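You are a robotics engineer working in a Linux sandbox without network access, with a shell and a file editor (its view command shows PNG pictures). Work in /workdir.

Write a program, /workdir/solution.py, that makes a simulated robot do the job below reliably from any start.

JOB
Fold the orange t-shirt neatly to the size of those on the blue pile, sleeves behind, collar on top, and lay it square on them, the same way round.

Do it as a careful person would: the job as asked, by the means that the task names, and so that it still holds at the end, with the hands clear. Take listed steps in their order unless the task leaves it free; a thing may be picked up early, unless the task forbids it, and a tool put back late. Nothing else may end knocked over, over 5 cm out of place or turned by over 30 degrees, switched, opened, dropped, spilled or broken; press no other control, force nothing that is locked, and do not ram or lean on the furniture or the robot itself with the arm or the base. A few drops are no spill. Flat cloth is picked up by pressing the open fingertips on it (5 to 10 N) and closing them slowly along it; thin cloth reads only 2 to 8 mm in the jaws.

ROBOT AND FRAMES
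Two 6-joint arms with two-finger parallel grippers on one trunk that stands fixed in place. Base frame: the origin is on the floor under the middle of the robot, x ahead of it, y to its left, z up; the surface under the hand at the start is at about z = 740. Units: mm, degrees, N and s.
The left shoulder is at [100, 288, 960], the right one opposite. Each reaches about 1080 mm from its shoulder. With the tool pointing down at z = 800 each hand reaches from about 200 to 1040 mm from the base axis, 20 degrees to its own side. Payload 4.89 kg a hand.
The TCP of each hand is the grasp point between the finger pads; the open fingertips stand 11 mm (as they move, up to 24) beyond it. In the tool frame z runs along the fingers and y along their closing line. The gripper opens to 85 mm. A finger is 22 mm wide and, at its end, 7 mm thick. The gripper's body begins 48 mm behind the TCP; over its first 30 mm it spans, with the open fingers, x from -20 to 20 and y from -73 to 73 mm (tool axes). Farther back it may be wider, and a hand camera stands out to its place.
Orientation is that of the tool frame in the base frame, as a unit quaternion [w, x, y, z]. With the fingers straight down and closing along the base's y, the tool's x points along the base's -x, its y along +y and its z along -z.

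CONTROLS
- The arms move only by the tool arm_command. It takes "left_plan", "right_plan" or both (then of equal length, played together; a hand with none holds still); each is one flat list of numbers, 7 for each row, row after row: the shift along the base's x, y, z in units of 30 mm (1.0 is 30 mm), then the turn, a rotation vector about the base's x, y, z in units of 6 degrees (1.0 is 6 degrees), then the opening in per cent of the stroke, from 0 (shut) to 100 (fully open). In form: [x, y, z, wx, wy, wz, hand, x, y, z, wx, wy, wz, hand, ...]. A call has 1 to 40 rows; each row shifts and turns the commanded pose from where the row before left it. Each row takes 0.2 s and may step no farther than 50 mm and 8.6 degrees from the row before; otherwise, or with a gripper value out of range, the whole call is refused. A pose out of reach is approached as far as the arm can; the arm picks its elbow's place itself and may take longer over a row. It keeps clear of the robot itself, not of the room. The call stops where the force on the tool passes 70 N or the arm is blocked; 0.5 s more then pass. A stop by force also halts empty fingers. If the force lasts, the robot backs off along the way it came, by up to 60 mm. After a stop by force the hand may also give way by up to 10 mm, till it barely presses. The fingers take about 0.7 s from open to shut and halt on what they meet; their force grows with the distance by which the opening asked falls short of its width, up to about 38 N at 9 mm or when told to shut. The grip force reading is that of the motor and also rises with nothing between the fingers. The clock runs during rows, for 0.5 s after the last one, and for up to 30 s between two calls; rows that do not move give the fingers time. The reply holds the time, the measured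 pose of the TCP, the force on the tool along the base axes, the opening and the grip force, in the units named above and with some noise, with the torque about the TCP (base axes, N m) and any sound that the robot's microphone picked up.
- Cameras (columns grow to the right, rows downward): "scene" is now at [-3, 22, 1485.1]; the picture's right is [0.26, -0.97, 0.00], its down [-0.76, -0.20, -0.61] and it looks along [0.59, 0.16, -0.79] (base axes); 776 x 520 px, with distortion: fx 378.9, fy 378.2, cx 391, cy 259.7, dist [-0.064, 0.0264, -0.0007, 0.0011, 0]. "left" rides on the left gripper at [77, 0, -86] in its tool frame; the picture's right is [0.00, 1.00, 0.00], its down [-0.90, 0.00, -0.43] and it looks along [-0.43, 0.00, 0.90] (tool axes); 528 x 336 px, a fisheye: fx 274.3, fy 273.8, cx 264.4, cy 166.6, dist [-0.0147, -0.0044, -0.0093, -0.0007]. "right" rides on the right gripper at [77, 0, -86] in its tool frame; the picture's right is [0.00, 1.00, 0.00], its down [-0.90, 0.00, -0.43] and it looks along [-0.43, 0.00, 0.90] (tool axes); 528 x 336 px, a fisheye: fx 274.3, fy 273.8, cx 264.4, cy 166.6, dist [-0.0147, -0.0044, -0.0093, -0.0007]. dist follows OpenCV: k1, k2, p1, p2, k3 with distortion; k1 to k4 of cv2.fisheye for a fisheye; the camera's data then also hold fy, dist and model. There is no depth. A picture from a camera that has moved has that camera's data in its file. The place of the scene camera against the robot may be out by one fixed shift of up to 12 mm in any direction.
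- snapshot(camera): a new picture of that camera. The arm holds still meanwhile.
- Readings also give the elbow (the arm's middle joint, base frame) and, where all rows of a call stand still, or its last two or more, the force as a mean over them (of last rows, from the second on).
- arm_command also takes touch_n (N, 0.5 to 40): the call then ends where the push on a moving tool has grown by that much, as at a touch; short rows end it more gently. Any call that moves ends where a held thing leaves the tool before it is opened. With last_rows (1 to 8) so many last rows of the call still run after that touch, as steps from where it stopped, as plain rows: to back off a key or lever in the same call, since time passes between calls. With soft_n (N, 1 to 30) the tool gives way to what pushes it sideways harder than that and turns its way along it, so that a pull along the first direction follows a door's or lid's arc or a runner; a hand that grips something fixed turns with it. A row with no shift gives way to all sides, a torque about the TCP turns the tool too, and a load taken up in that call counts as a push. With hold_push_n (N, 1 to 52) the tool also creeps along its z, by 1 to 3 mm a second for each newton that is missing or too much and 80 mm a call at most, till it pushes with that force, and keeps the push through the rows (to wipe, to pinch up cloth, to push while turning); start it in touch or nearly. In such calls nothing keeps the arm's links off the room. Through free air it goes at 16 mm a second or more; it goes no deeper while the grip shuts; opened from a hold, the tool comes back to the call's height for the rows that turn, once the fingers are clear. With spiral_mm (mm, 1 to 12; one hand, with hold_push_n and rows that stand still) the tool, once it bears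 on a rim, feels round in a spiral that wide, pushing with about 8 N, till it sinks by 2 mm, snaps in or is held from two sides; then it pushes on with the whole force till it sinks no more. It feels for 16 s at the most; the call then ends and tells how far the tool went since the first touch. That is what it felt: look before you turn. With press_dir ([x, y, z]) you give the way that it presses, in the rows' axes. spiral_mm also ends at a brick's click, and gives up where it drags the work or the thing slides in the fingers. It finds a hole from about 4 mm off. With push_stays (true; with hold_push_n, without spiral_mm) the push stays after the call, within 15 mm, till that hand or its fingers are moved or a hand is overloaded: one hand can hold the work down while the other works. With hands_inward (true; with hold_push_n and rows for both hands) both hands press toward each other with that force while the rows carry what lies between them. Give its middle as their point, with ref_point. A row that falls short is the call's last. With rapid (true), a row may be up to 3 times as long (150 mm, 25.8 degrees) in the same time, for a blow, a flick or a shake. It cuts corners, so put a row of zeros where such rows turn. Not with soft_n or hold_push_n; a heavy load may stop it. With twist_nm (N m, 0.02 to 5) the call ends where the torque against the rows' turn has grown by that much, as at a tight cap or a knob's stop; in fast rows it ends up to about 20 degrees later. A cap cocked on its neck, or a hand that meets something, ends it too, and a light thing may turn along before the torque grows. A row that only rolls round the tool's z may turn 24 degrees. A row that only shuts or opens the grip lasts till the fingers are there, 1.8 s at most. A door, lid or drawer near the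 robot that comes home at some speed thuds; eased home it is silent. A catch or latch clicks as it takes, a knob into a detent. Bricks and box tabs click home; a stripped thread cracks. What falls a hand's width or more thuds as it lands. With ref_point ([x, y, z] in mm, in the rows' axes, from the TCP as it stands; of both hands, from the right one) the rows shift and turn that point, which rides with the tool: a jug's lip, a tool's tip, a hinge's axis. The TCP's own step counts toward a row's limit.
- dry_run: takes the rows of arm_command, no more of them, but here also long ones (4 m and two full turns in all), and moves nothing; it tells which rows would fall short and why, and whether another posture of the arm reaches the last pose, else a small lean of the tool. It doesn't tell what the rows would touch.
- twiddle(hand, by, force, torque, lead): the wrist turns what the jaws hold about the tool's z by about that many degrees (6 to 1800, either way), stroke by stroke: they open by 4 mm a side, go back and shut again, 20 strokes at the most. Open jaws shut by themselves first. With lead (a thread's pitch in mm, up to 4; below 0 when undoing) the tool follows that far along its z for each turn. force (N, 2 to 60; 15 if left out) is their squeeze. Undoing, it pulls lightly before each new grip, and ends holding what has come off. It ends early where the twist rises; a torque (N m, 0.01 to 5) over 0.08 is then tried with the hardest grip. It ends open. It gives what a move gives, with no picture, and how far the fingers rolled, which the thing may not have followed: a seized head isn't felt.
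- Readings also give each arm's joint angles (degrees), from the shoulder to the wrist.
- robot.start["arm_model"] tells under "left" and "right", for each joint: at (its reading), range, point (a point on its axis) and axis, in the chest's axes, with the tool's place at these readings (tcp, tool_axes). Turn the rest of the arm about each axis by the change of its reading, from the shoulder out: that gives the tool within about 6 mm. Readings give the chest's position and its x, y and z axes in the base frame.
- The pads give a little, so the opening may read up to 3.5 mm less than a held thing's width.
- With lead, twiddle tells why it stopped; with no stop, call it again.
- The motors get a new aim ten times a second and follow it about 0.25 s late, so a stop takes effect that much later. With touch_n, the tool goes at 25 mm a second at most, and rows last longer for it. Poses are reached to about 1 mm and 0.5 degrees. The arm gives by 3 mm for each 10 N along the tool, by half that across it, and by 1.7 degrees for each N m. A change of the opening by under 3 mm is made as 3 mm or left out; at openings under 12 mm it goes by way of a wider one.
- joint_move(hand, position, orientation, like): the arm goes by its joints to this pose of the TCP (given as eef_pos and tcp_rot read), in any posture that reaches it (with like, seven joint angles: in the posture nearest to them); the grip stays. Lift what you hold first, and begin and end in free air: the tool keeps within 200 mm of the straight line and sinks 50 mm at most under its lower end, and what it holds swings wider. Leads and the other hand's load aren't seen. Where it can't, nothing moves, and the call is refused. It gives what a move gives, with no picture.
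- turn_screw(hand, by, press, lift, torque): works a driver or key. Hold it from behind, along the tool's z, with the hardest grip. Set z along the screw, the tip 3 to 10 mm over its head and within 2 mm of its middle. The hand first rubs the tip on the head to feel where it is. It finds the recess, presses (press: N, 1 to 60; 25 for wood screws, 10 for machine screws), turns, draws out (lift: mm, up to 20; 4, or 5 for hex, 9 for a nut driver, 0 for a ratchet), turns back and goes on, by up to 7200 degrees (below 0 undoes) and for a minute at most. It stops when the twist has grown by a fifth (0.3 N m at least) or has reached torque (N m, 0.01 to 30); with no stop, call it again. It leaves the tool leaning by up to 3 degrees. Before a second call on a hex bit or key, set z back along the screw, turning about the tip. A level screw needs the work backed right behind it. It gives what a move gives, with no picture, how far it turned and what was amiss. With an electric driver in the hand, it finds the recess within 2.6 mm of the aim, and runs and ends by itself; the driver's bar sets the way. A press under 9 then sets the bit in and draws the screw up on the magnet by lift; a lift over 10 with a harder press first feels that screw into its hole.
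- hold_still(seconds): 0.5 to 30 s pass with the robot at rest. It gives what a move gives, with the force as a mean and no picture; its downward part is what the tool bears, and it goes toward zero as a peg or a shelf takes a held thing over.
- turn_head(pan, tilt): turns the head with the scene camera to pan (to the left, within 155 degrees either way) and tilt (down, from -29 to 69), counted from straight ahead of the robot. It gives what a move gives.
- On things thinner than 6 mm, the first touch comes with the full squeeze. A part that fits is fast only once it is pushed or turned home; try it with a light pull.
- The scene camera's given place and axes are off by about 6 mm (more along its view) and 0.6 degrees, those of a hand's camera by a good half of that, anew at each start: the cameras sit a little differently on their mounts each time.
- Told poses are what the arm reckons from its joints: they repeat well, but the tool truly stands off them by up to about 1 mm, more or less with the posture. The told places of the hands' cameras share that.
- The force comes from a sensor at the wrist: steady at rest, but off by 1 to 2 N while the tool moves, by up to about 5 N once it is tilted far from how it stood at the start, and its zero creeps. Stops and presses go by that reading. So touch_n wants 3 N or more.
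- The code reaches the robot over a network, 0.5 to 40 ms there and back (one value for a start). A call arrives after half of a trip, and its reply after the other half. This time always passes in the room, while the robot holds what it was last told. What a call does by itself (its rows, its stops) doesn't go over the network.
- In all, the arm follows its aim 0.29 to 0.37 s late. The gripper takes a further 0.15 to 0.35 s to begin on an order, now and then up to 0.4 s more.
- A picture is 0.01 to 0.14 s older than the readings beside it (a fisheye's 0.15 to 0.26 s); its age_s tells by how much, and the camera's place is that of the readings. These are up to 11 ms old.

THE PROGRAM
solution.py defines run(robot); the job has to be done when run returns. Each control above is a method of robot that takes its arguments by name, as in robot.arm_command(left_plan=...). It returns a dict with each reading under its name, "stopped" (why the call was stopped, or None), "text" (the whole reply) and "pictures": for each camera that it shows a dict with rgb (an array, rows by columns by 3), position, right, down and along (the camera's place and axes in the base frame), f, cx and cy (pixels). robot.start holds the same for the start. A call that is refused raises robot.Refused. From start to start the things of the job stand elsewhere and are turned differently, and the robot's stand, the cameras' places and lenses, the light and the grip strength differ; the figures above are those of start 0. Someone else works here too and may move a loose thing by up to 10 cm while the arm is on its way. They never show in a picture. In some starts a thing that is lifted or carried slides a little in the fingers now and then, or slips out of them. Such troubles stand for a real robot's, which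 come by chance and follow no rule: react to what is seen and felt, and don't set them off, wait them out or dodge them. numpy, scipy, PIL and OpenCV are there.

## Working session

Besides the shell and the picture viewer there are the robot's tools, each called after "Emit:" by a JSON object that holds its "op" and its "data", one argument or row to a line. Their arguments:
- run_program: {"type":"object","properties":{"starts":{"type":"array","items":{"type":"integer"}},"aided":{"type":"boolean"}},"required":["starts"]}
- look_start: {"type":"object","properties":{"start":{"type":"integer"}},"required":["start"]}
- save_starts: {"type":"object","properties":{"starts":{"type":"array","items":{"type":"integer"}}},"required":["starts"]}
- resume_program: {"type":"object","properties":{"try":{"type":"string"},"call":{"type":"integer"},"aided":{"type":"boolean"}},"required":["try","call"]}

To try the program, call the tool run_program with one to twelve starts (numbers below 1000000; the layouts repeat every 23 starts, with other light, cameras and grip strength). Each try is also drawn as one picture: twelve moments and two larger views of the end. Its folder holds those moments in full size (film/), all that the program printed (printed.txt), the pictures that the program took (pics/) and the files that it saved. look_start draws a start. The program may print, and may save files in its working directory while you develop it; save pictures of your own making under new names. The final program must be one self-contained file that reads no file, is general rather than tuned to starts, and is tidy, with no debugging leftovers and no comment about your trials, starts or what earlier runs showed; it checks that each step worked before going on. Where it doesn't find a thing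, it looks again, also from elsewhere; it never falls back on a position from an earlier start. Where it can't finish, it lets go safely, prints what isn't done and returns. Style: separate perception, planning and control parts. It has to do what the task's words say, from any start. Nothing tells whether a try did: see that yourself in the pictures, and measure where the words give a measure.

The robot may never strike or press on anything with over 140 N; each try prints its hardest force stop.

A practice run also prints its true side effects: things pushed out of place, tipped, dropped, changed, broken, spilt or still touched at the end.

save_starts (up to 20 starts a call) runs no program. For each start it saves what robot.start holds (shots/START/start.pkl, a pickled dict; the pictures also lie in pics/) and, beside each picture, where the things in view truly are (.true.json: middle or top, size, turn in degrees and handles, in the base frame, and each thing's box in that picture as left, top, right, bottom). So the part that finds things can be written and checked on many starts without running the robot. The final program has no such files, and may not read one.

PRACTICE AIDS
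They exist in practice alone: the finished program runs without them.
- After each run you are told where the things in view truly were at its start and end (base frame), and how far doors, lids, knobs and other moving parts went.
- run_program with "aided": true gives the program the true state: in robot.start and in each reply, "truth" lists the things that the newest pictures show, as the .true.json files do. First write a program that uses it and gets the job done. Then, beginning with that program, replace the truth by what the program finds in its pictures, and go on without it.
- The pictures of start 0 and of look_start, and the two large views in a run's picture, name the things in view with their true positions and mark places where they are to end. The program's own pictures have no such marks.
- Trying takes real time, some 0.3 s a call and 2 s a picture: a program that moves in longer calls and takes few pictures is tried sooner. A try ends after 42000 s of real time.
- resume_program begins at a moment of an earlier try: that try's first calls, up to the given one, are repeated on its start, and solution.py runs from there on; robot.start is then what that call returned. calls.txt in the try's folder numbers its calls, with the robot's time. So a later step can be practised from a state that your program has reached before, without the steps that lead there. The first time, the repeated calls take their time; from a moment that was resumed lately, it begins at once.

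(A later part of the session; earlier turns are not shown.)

View /workdir/view/a.png

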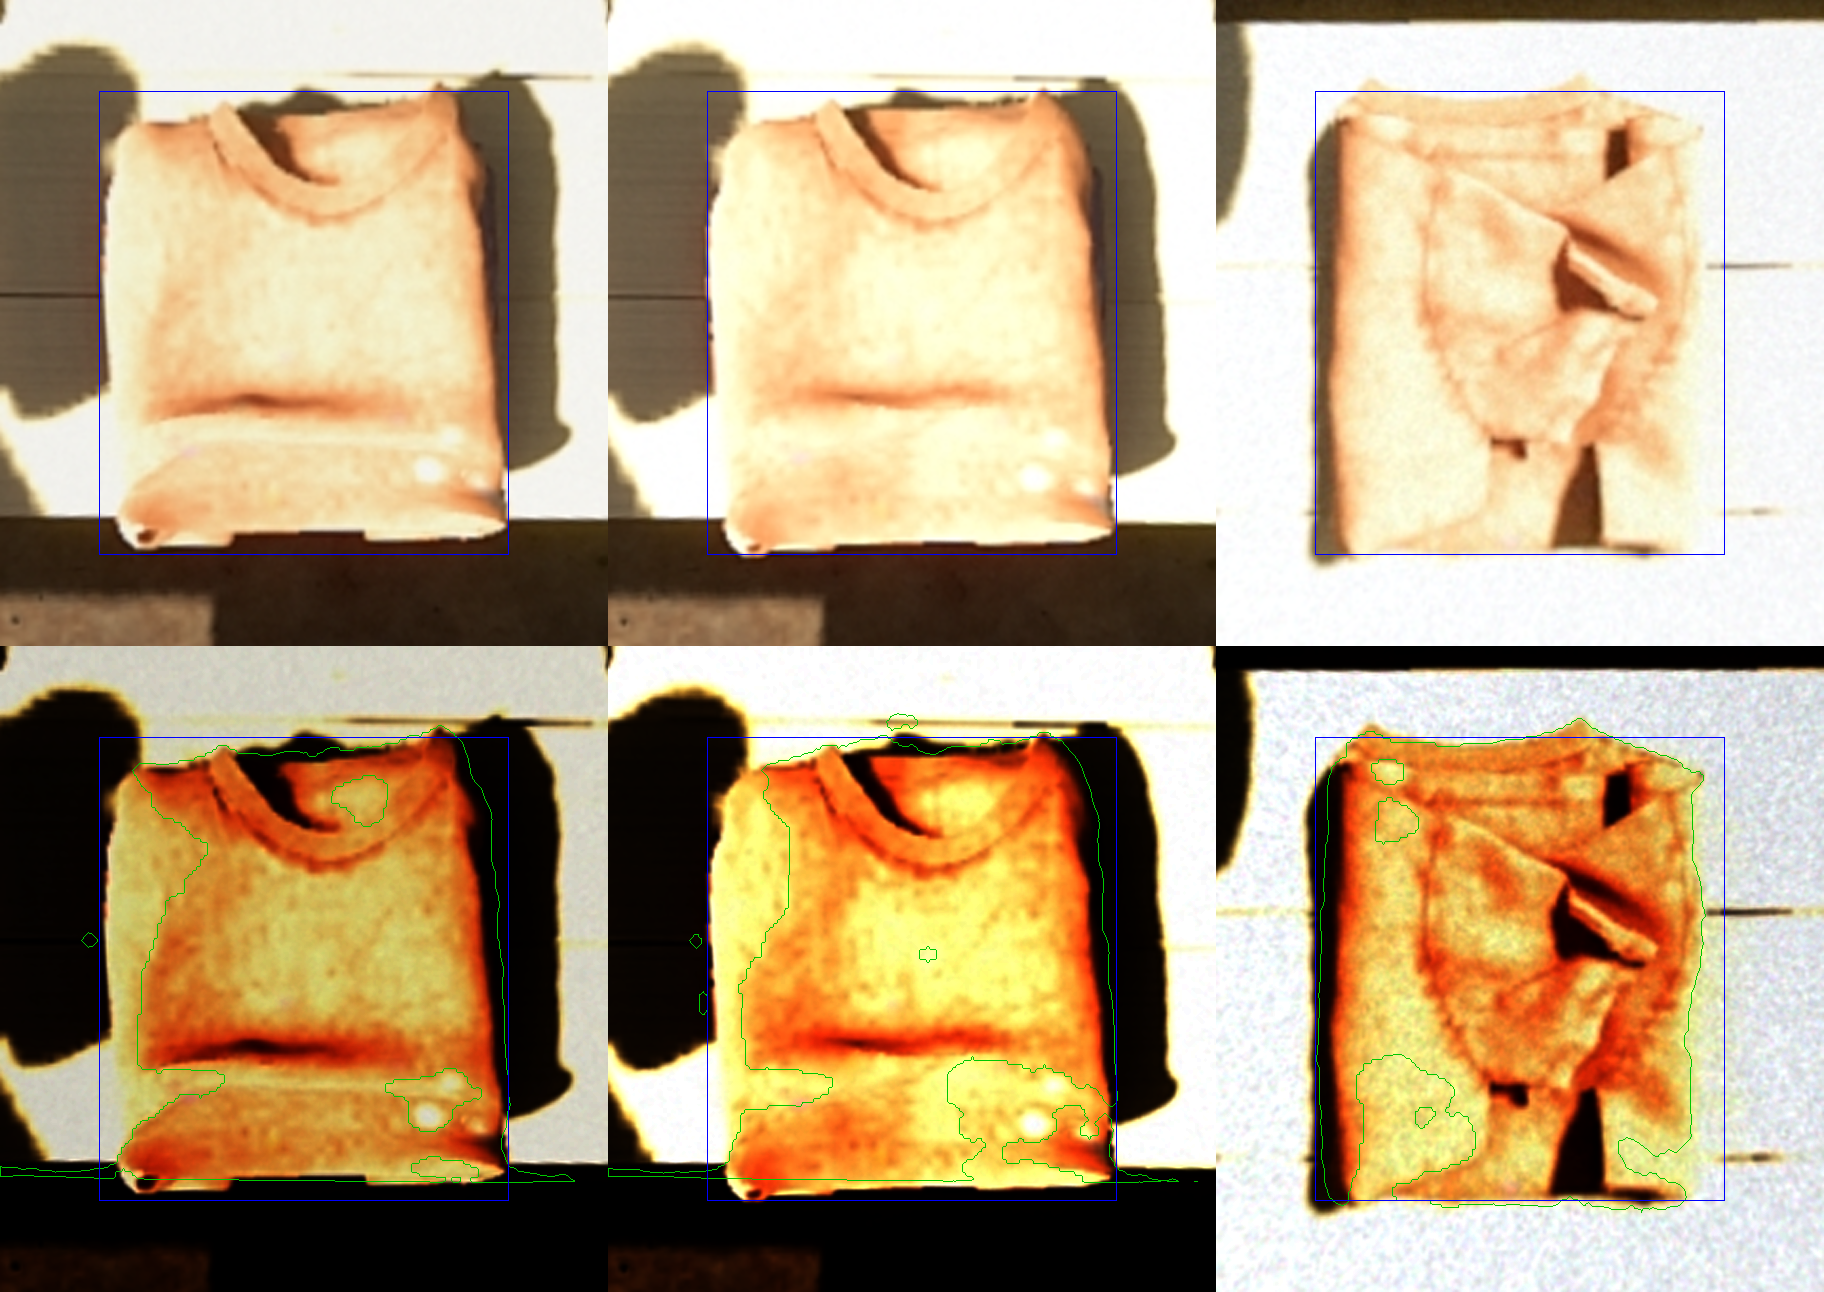

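```bash
cd /workdir && ls && wc -l f/*.py && cat mkf.sh && cat f/a_head.py f/b_see.py
```

```text
__pycache__
f
mk.sh
mkf.sh
old
pics
runs
shots
solution.py
src
start0
tools
view
x
  101 f/a_head.py
  226 f/b_see.py
  129 f/c_find.py
  339 f/d_plan.py
  179 f/e_act.py
  280 f/g_job.py
   73 f/z_debug.py
 1327 total
#!/bin/bash
# mkf.sh [extra files]: builds solution.py from f/ (plus development extras)
cd /workdir; cat f/[a-y]_*.py "$@" > solution.py; python3 -m py_compile solution.py && wc -l solution.py
"""Folds the crumpled orange t-shirt and lays it on the blue pile.

The shirt is spread by passing it from corner to corner until both hands hold its hem. It is laid face
down and folded in half, its sides are folded in, and it is turned over onto the pile.
Lengths are in mm and angles in degrees; heights count from the table's top.
"""
from itertools import product

import cv2
import numpy as np
from scipy.spatial.transform import Rotation

HANDS = ("left", "right")
SIDE = {"left": 1, "right": -1}
OTHER = {"left": "right", "right": "left"}
ATTEMPTS = 8
TABLE_Z = 740.0
TIP = 23.0  # from the TCP to the ends of the nearly shut fingers

# The t-shirt laid flat, in a frame between its neck points that points toward the hem.
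LENGTH = 470.0
NECK, SLEEVE_TIP, SLEEVE_END, ARMPIT, HEM = np.array([(0, 58), (114, 260), (197, 216), (195, 172), (LENGTH, 173)], float)
# The folded ones, in a frame at their middle that points away from the collar.
PILE_SIZE, PILE_TOP, PILE_HEIGHT = np.array([244.0, 215.0]), np.array([228.0, 200.0]), 41.0
FOLD = 238.0  # where the shirt is folded across
CREASE = 85.0  # where its sides are folded in
DRAG = 170.0  # how far it is drawn over the table as it lands, which opens its sleeves


class Setback(Exception):
    """A step did not turn out as it should."""


# ---------------------------------------------------------------- Geometry

def unit(v):
    v = np.asarray(v, float)
    return v / max(np.linalg.norm(v), 1e-9)


def heading(degrees):
    return np.array([np.cos(np.radians(degrees)), np.sin(np.radians(degrees))])


def angle(v):
    return float(np.degrees(np.arctan2(v[1], v[0])))


def wrap(degrees, period=360):
    return (degrees + period / 2) % period - period / 2


def leftward(v):
    return np.array([-v[1], v[0]])


def mirror(points, side=-1):
    return np.asarray(points, float) * (1, side)


def distance(a, b):
    return float(np.linalg.norm(np.asarray(a)[:2] - np.asarray(b)[:2]))


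def above(xy, height):
    return np.array([xy[0], xy[1], TABLE_Z + height], float)


def around(xy, radius):
    return xy[0] - radius, xy[0] + radius, xy[1] - radius, xy[1] + radius


def inside(bounds, xy, margin=0.0):
    x, y = xy[..., 0], xy[..., 1]
    return (x > bounds[0] + margin) & (x < bounds[1] - margin) & (y > bounds[2] + margin) & (y < bounds[3] - margin)


class Frame:
    """A place and a direction in the table's plane; local points are (along, to the left)."""

    def __init__(self, origin, turn):
        self.origin, self.turn = np.array(origin[:2], float), float(turn)
        self.axes = np.array([heading(turn), heading(turn + 90)])

    def place(self, local):
        return self.origin + np.asarray(local, float) @ self.axes

    def direction(self, local):
        return np.asarray(local, float) @ self.axes

    def local(self, point):
        return (np.asarray(point, float)[..., :2] - self.origin) @ self.axes.T

    def moved(self, along=0.0, left=0.0, turn=0.0):
        return Frame(self.place((along, left)), self.turn + turn)

    def side(self, hand):
        """+1 if that hand works on this frame's left, else -1."""
        return SIDE[hand] if self.axes[0][0] > 0 else -SIDE[hand]


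# ---------------------------------------------------------------- Perception

def project(camera, points):
    """Pixels of points in the base frame, and their distances from the lens."""
    d = np.asarray(points, float) - camera["position"]
    x, y, z = d @ camera["right"], d @ camera["down"], d @ camera["along"]
    k = camera["dist"]
    if camera["model"] == "fisheye":
        r = np.maximum(np.hypot(x, y), 1e-9)
        t = np.arctan2(r, z)
        bent = t * np.polyval([k[3], k[2], k[1], k[0], 1], t * t)
        u, v, seen = x * bent / r, y * bent / r, t < 1.02
    else:
        a, b = x / np.maximum(z, 1e-6), y / np.maximum(z, 1e-6)
        r2 = np.minimum(a * a + b * b, 9)
        gain = np.polyval([k[4], k[1], k[0], 1], r2)
        u = a * gain + 2 * k[2] * a * b + k[3] * (r2 + 2 * a * a)
        v = b * gain + k[2] * (r2 + 2 * b * b) + 2 * k[3] * a * b
        seen = r2 < 3
    pixels = np.stack([u * camera["f"] + camera["cx"], v * camera["fy"] + camera["cy"]], -1)
    pixels[~seen] = -1000
    return pixels.astype(np.float32), np.linalg.norm(d, axis=-1)


def hidden(camera, points):
    """Which points lie behind a part of the robot (camera["bodies"]: rods with radii)."""
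    rays = points - camera["position"]
    rays /= np.linalg.norm(rays, axis=-1, keepdims=True)
    covered = np.zeros(points.shape[:-1], bool)
    for a, b, radius in camera["bodies"]:
        steps = int(np.linalg.norm(b - a) / (0.6 * radius)) + 2
        for ball in np.linspace(a, b, steps) - camera["position"]:
            if ball @ ball > (1.1 * radius) ** 2:
                covered |= rays @ ball > np.sqrt(ball @ ball - radius ** 2)
    return covered


def glare_level(red):
    """The level at which the red saturates, which slopes across the picture; None if it nowhere does."""
    flat = (red > 205) & (cv2.morphologyEx(red, cv2.MORPH_GRADIENT, disc(2)) < 6)
    if flat.sum() < 1500:
        return None
    terms = np.dstack([np.ones_like(red), *(index - index[flat].mean() for index in np.indices(red.shape))])
    level = np.percentile(red[flat], 90)
    for slack in (20, 6, 3, 3):
        chosen = flat & (red > level - slack)
        known = terms[chosen]
        level = terms @ np.linalg.solve(known.T @ known + np.diag([0, 2e5, 2e5]), known.T @ red[chosen])
    return np.clip(level, 200, 255).astype(np.float32)


def balanced(rgb):
    """The picture scaled so that its glare is white, and the table's tone in it.

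    The tone is the table's redness (r - g) / r in the shade and its blue level in the sun.
    """
    smooth = cv2.GaussianBlur(rgb.astype(np.float32), (0, 0), 0.7)
    level = glare_level(smooth[..., 0])
    if level is not None:
        smooth *= (level.max() / level)[..., None]
    pixels = smooth.reshape(-1, 3)[::5]
    glare = pixels[pixels.sum(1) >= np.percentile(pixels.sum(1), 98)].mean(0)
    gain = 255 / (glare if glare.min() > 205 else np.float32(max(glare.max(), 235)))
    r, g, b = (pixels * gain).T
    shaded, sunlit = (r > 50) & (r < 215) & (g < 1.03 * r) & (g > 0.79 * r) & (b < 0.95 * g), (r > 235) & (g > r - 20)
    return smooth * gain, (np.percentile(1 - g[shaded] / r[shaded], 35) if shaded.sum() > 300 else 0.08,
                           np.percentile(b[sunlit], 55) if sunlit.sum() > 300 else 230)


def disc(radius):
    return cv2.getStructuringElement(cv2.MORPH_ELLIPSE, (2 * int(radius) + 1,) * 2)


def shadow_rim(shadow, pale, light, cell):
    """A shadow with its soft rim: the cells near it, and the pale ones in which the light rises steadily from there."""
    light = cv2.GaussianBlur(light, (0, 0), 3 / cell)
    shadow = cv2.morphologyEx(shadow.astype(np.uint8), cv2.MORPH_OPEN, disc(5 / cell))
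    reached = shadow > 0
    for _ in range(5):
        reached |= pale & (light > cv2.erode(np.where(reached, light, 999), disc(18 / cell)) + 2)
    return reached | (cv2.dilate(shadow, disc(18 / cell)) > 0)


def orange(r, g, b, tone, cell):
    """Per cell: +1 for orange cloth, -1 for anything else, and how far that can be trusted."""
    needed = np.minimum(3 + r * (tone[0] + 0.12), 20 + 170 * tone[0])
    vote = np.clip((r - g - needed) / (0.35 * needed + 2), -1, 1)
    trust = np.interp(g, [225, 245], [1, 0.02]) * np.interp(r, [12, 30], [0.05, 1])
    # Cloth in full sun fades to the same cream as the table does at the rim of a shadow.
    faded = np.clip(np.maximum(r - g - 22, np.interp(tone[1], [140, 240, 253], [100, 200, 222]) - b) / 11, -1, 1)
    doubtful = shadow_rim((r > 20) & (r < 235) & (vote < -0.3), (r - g < 28) & (b > 0.765 * g), b, cell)
    faded = np.where(doubtful, np.minimum(faded, np.maximum(r - g - 42, 0) / 11), faded)
    sunlit = (r > 243) & (faded > vote)
    vote = np.maximum(np.where(sunlit, faded, vote), np.interp(g, [235, 250], [-1, -0.7]))
    return vote, np.where(sunlit & (faded > 0), np.maximum(trust, 0.2), trust)


def blue(r, g, b, tone, cell):
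    return np.clip((b - 1.05 * r - 2) / (0.03 * b + 2), -1, 1), np.interp(r, [235, 250], [1, 0.05])


def bare(r, g, b, tone, cell):
    """+1 for the table's own top, -1 for the browner ground and for anything blue."""
    pale = np.clip((r * (tone[0] + 0.07) - (r - g)) / (0.03 * r + 1), -1, 1)
    return np.minimum(pale, -blue(r, g, b, tone, cell)[0]), np.interp(r, [15, 40], [0.05, 1])


class TopView:
    """What pictures show of a level plane, as a map from +1 (yes) over 0 (not seen) to -1 (no)."""

    def __init__(self, pictures, bounds, table=None, judge=orange, height=2.0, cell=2.0):
        self.corner, self.cell = np.array([bounds[0], bounds[2]], float), cell
        x, y = np.meshgrid(np.arange(bounds[0], bounds[1], cell), np.arange(bounds[2], bounds[3], cell), indexing="ij")
        self.xy = np.stack([x, y], -1)
        points = np.stack([x, y, np.full_like(x, TABLE_Z + height)], -1)
        self.layers = [self._layer(camera, points, judge) for camera in pictures]
        total = sum(weight for _, _, weight in self.layers)
        votes = sum(vote * weight for _, vote, weight in self.layers) / (total + 0.002)
        filled = cv2.morphologyEx(votes.astype(np.float32), cv2.MORPH_CLOSE, disc(4.5 / cell))
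        self.map = cv2.morphologyEx(filled, cv2.MORPH_OPEN, disc(3 / cell))
        if table is not None:
            self.map[~inside(table, self.xy, 8)] = -0.3

    def _layer(self, camera, points, judge):
        pixels, reach = project(camera, points)
        picture, tone = balanced(camera["rgb"])
        colours = cv2.remap(picture, pixels, None, cv2.INTER_LINEAR)
        framed = inside((0, picture.shape[1] - 1, 0, picture.shape[0] - 1), pixels, 2)
        covered = cv2.resize(hidden(camera, points[::3, ::3]).astype(np.float32), framed.shape[::-1]) > 0.01
        vote, trust = judge(*np.moveaxis(colours, -1, 0), tone, self.cell)
        return colours, vote, trust * (framed & ~covered) * (550 / reach) ** 6

    def at(self, points, image=None):
        cells = ((np.asarray(points) - self.corner) / self.cell).astype(np.float32)
        flat = cells.reshape(-1, 2)[:, ::-1]
        flat = np.resize(flat, (len(flat) // 1000 + 1, 1000, 2))
        values = cv2.remap(self.map if image is None else image, flat, None, cv2.INTER_LINEAR)
        return values.ravel()[:cells.size // 2].reshape(cells.shape[:-1])

    def blob(self, near=None):
        """The points of the largest patch, or of a large one nearest to a place."""
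        mask = cv2.morphologyEx((self.map > 0.1).astype(np.uint8), cv2.MORPH_OPEN, disc(4.5 / self.cell))
        joined = cv2.morphologyEx(mask, cv2.MORPH_CLOSE, disc(11 / self.cell))
        count, labels, stats, _ = cv2.connectedComponentsWithStats(joined)
        if count < 2:
            return np.zeros((0, 2))
        areas = stats[1:, cv2.CC_STAT_AREA]
        patches = [self.xy[labels == i + 1] for i in np.argsort(-areas) if areas[i] > 0.2 * areas.max()]
        if near is None:
            return patches[0]
        return min(patches, key=lambda patch: np.linalg.norm(patch - near, axis=1).min())

    def edges(self, points, normals, span, blur=9):
        """How far along each normal the map steps from yes to no, and how clearly (0 to 1)."""
        offsets = np.arange(-span - blur, span + blur + 1.0)
        profile = self.at(points[:, None] + normals[:, None] * offsets[:, None])
        kernel = np.array([[1] * blur + [0] + [-1] * blur], np.float32) / (2 * blur)
        step, offsets = cv2.filter2D(profile, -1, kernel)[:, blur:-blur], offsets[blur:-blur]
        best = np.argmax(step - 0.1 * np.abs(offsets) / span, axis=1)
        return offsets[best], step[np.arange(len(best)), best]


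def outline(*lines, spacing=8.0):
    """Points and outward normals along lines that have the cloth on their left."""
    points, normals = [], []
    for line in lines:
        for a, b in zip(np.array(line[:-1], float), np.array(line[1:], float)):
            count = max(1, round(distance(a, b) / spacing))
            points += [a + (b - a) * (i + 0.5) / count for i in range(count)]
            normals += [-leftward(unit(b - a))] * count
    return np.array(points), np.array(normals)


def symmetric(*line):
    """The outline of a line on a frame's left and of its mirror image."""
    return outline(line, mirror(line[::-1]))


def box(length, width):
    return symmetric((length / 2, 0), (length / 2, width / 2), (-length / 2, width / 2), (-length / 2, 0))


def fit_outline(view, shape, guess, shift=60.0, turn=15.0):
    """The frame near a guess in which an outline matches the view, and how well (1 at best)."""
    points, normals = shape
    middle = points.mean(0)
    steps = np.arange(-shift, shift + 1, 7.0)
    shifts = np.stack(np.meshgrid(steps, steps), -1).reshape(-1, 1, 2)
    best = -np.inf
    for extra in np.arange(-turn, turn + 0.1, 2.5):
        frame = Frame(guess.place(middle), guess.turn + extra).moved(*-middle)
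        p, n = frame.place(points[::2]), frame.direction(normals[::2])
        score = (view.at(p - 8 * n + shifts) - view.at(p + 8 * n + shifts)).mean(1)
        score -= 0.1 * np.linalg.norm(shifts[:, 0], axis=1) / 100
        if score.max() > best:
            best, found = score.max(), Frame(frame.origin + shifts[score.argmax(), 0], frame.turn)
    levers = points - middle
    slopes = np.column_stack([normals, (levers[:, 0] * normals[:, 1] - levers[:, 1] * normals[:, 0]) / 100])
    for span in (14, 12, 10, 10):
        offsets, clear = view.edges(found.place(points), found.direction(normals), span)
        weighted = slopes.T * np.clip(clear - 0.4, 0, 1) / (1 + (offsets / (0.4 * span)) ** 2)
        along, left, twist = np.linalg.solve(weighted @ slopes + 0.3 * np.eye(3), weighted @ offsets)
        found = found.moved(*(middle + (along, left)), np.degrees(twist / 100)).moved(*-middle)
    return found, float(np.clip(clear, 0, 1).mean())


def best_run(values):
    """Start and end of the stretch with the largest sum."""
    sums = np.concatenate([[0], np.cumsum(values)])
    end = np.argmax(sums - np.minimum.accumulate(sums))
    return np.argmin(sums[:end + 1]), end


def find_table(pictures):
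    """The table's top as (near, far, right, left), or None."""
    view = TopView(pictures, (150, 1550, -1000, 1000), judge=bare, height=0, cell=5)
    votes = np.clip(8 * view.map, -1, 1) - 0.05
    right, left = votes.shape[1] // 4, 3 * votes.shape[1] // 4
    for _ in range(3):
        near, far = best_run(votes[:, right:left].sum(1))
        right, left = best_run(votes[near:far].sum(0))
    if min(far - near, left - right) * view.cell < 500:
        return None
    return tuple(view.corner[[0, 0, 1, 1]] + view.cell * (np.array([near, far, right, left]) - 0.5))
```

```bash
cd /workdir && cat f/c_find.py
```

```text
def seam_depth(view, frame, seam):
    """How much darker than both its sides a curved seam is, at the best place near where it is expected."""
    points, normals = frame.place(seam[0]), frame.direction(seam[1])
    shifts = frame.direction(np.stack(np.meshgrid(np.arange(-14, 15, 2.0), np.arange(-12, 13, 2.0)), -1).reshape(-1, 1, 2))
    depths = []
    for colours, _, _ in view.layers:
        shade = cv2.GaussianBlur(np.log(colours.sum(-1) + 20), (0, 0), 1.5 / view.cell)
        inner, on, outer = (view.at(points + shifts + offset * normals, shade) for offset in (-7, 0, 7))
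        depths.append(np.percentile(np.minimum(inner, outer) - on, 40, axis=1).max())
    return float(max(depths))


def shows_front(view, shirt):
    """Whether the deep scoop of the collar's front lies on top."""
    return seam_depth(view, shirt, symmetric((24, 62), (45, 55), (63, 42), (75, 22), (80, 0))) > 0.014


def find_pile(pictures, table):
    """Roughly where the blue pile is, or None."""
    points = TopView(pictures, table, table, blue, PILE_HEIGHT, 4).blob()
    return points.mean(0) if len(points) * 4 ** 2 > 0.3 * PILE_TOP.prod() else None


def measure_pile(picture, near, turn=None):
    """The pile's frame, or None if it is not seen clearly. Its collar tells the direction unless that is known."""
    view = TopView([picture], around(near, 270), None, blue, PILE_HEIGHT - 3, 1.5)
    points = view.blob(near)
    if len(points) < 500:
        return None
    middle, _, square = cv2.minAreaRect(points.astype(np.float32))
    turns = (square, square + 90) if turn is None else (turn + wrap(square - turn, 90),)
    pile, match = max((fit_outline(view, box(*PILE_TOP), Frame(middle, t), 21, 7.5) for t in turns),
                      key=lambda fit: fit[1])
    if turn is None:
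        collar = symmetric((-105, 62), (-85, 56), (-72, 48), (-64, 40), (-50, 30), (-44, 15), (-43, 0))
        lead = seam_depth(view, pile, collar) - seam_depth(view, pile.moved(turn=180), collar)
        if abs(lead) < 0.012:
            return None
        pile = pile.moved(turn=180 * (lead < 0))
    return pile if match > 0.5 else None


def track_pile(pictures, pile):
    """The pile's frame, changed only if the pictures show clearly that it has been moved."""
    view = TopView(pictures, around(pile.origin, 300), None, blue, PILE_HEIGHT - 3, 2.5)
    (moved, new), (_, old) = (fit_outline(view, box(*PILE_TOP), pile, *slack) for slack in ((112, 20), (7, 2.5)))
    return moved if new > max(old + 0.15, 0.45) else pile


def find_shirt(pictures, table):
    """Points all over the orange shirt, or None."""
    points = TopView(pictures, table, table, orange, 6, 3).blob()
    return points if 12000 < len(points) * 3 ** 2 < 260000 else None


def find_sleeves(view, laid, ends):
    """Each hand's sleeve tip and the way it points, in a shirt that two hands have laid down by two corners.

    laid points the way the hands went and ends are their last places. They held both sleeves, or a sleeve
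    and the opposite corner of the hem. Returns None if the shirt looks like neither.
    """
    held = {hand: (ends[hand], laid.side(hand) * laid.axes[1]) for hand in HANDS}
    options = [(find_skirt(view, laid)[1], held)]
    for hand in HANDS:
        side = -laid.side(hand)
        sleeve, hem = mirror(SLEEVE_TIP, -side), mirror(HEM, side)
        turned = Frame((0, 0), angle(ends[OTHER[hand]] - ends[hand]) - angle(hem - sleeve))
        guess = Frame((ends["left"] + ends["right"]) / 2 - turned.place((sleeve + hem) / 2), turned.turn)
        line = [ARMPIT + (90, 0), ARMPIT, SLEEVE_END, SLEEVE_TIP, NECK, (12, 0), mirror(NECK)]
        shirt, match = fit_outline(view, outline(mirror(line, side)[::side]), guess, 60, 20)
        loose = shirt.place(mirror(SLEEVE_TIP, side)), shirt.direction(mirror(heading(100), side))
        options.append((match, {**held, OTHER[hand]: loose}))
    match, sleeves = max(options, key=lambda option: option[0])
    return sleeves if match > 0.55 else None


def find_skirt(view, laid):
    """The shirt's frame, from its lower half, after it was laid down by both sleeves; and how well that fits."""
    return fit_outline(view, symmetric((LENGTH, 0), HEM, HEM - (170, 0)), laid.moved(SLEEVE_TIP[0], turn=180), 70, 15)


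def find_collar(view, guess):
    """The shirt's frame, from its collar and shoulders, while the hem is still held up; and how well that fits."""
    return fit_outline(view, symmetric(0.6 * NECK + 0.4 * SLEEVE_TIP, NECK, (10, 25), (12, 0)), guess, 42, 5)


def find_halved(view, guess):
    """The shirt's frame, from the corners of the body folded in half; and how well that fits."""
    side = HEM[1] + 6
    fold, hem = symmetric((FOLD + 8, 0), (FOLD + 8, side), (FOLD - 26, side)), symmetric((54, side), (28, side))
    return fit_outline(view, (np.vstack([fold[0], hem[0]]), np.vstack([fold[1], hem[1]])), guess, 21, 7.5)


def find_cuff(view, shirt, side):
    """A point on the outer edge of a sleeve, and that edge's normal; None if the sleeve does not lie spread out."""
    along = np.arange(100, 201, 5.0)
    line = np.column_stack([along, np.full_like(along, 230 * side)])
    offsets, clear = view.edges(shirt.place(line), np.tile(side * shirt.axes[1], (len(along), 1)), 50, 14)
    found = (clear > 0.4) & (offsets > -22)
    along, out = along[found], 230 + offsets[found]
    if len(along) < 7:
        return None
    middle = np.clip(160, along[3], along[-4])
    near = np.argsort(np.abs(along - middle))[:7]
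    slope, there = np.polyfit(along[near] - middle, out[near], 1)
    return shirt.place((middle, side * there)), shirt.direction(unit((-np.clip(slope, -0.6, 0.4), side)))


def extent(points, frame):
    """The frame moved to the middle of a patch, and the patch's size (length, width)."""
    low, high = np.percentile(frame.local(points), (1.5, 98.5), axis=0)
    return frame.moved(*(low + high) / 2), (high - low) / 0.97


def measure_stack(picture, pile, table):
    """The size of the shirt on the pile, how far its edges are off the pile's and how far anything sticks out; or None.

    Where the pile overhangs the table, the ground looks like the shirt, so only the rest is compared.
    """
    view = TopView([picture], around(pile.origin, 350), table, orange, PILE_HEIGHT + 8)
    points = view.blob()
    if len(points) < 1000:
        return None
    middle, size = extent(points, pile)
    due, due_size = extent(view.xy[on_pile(pile, view.xy) & inside(table, view.xy, 8)], pile)
    off = np.abs(due.local(middle.origin)) + np.abs(size - due_size) / 2
    return size + PILE_SIZE - due_size, off.max(), (np.abs(middle.local(points)) - size / 2).max()
```

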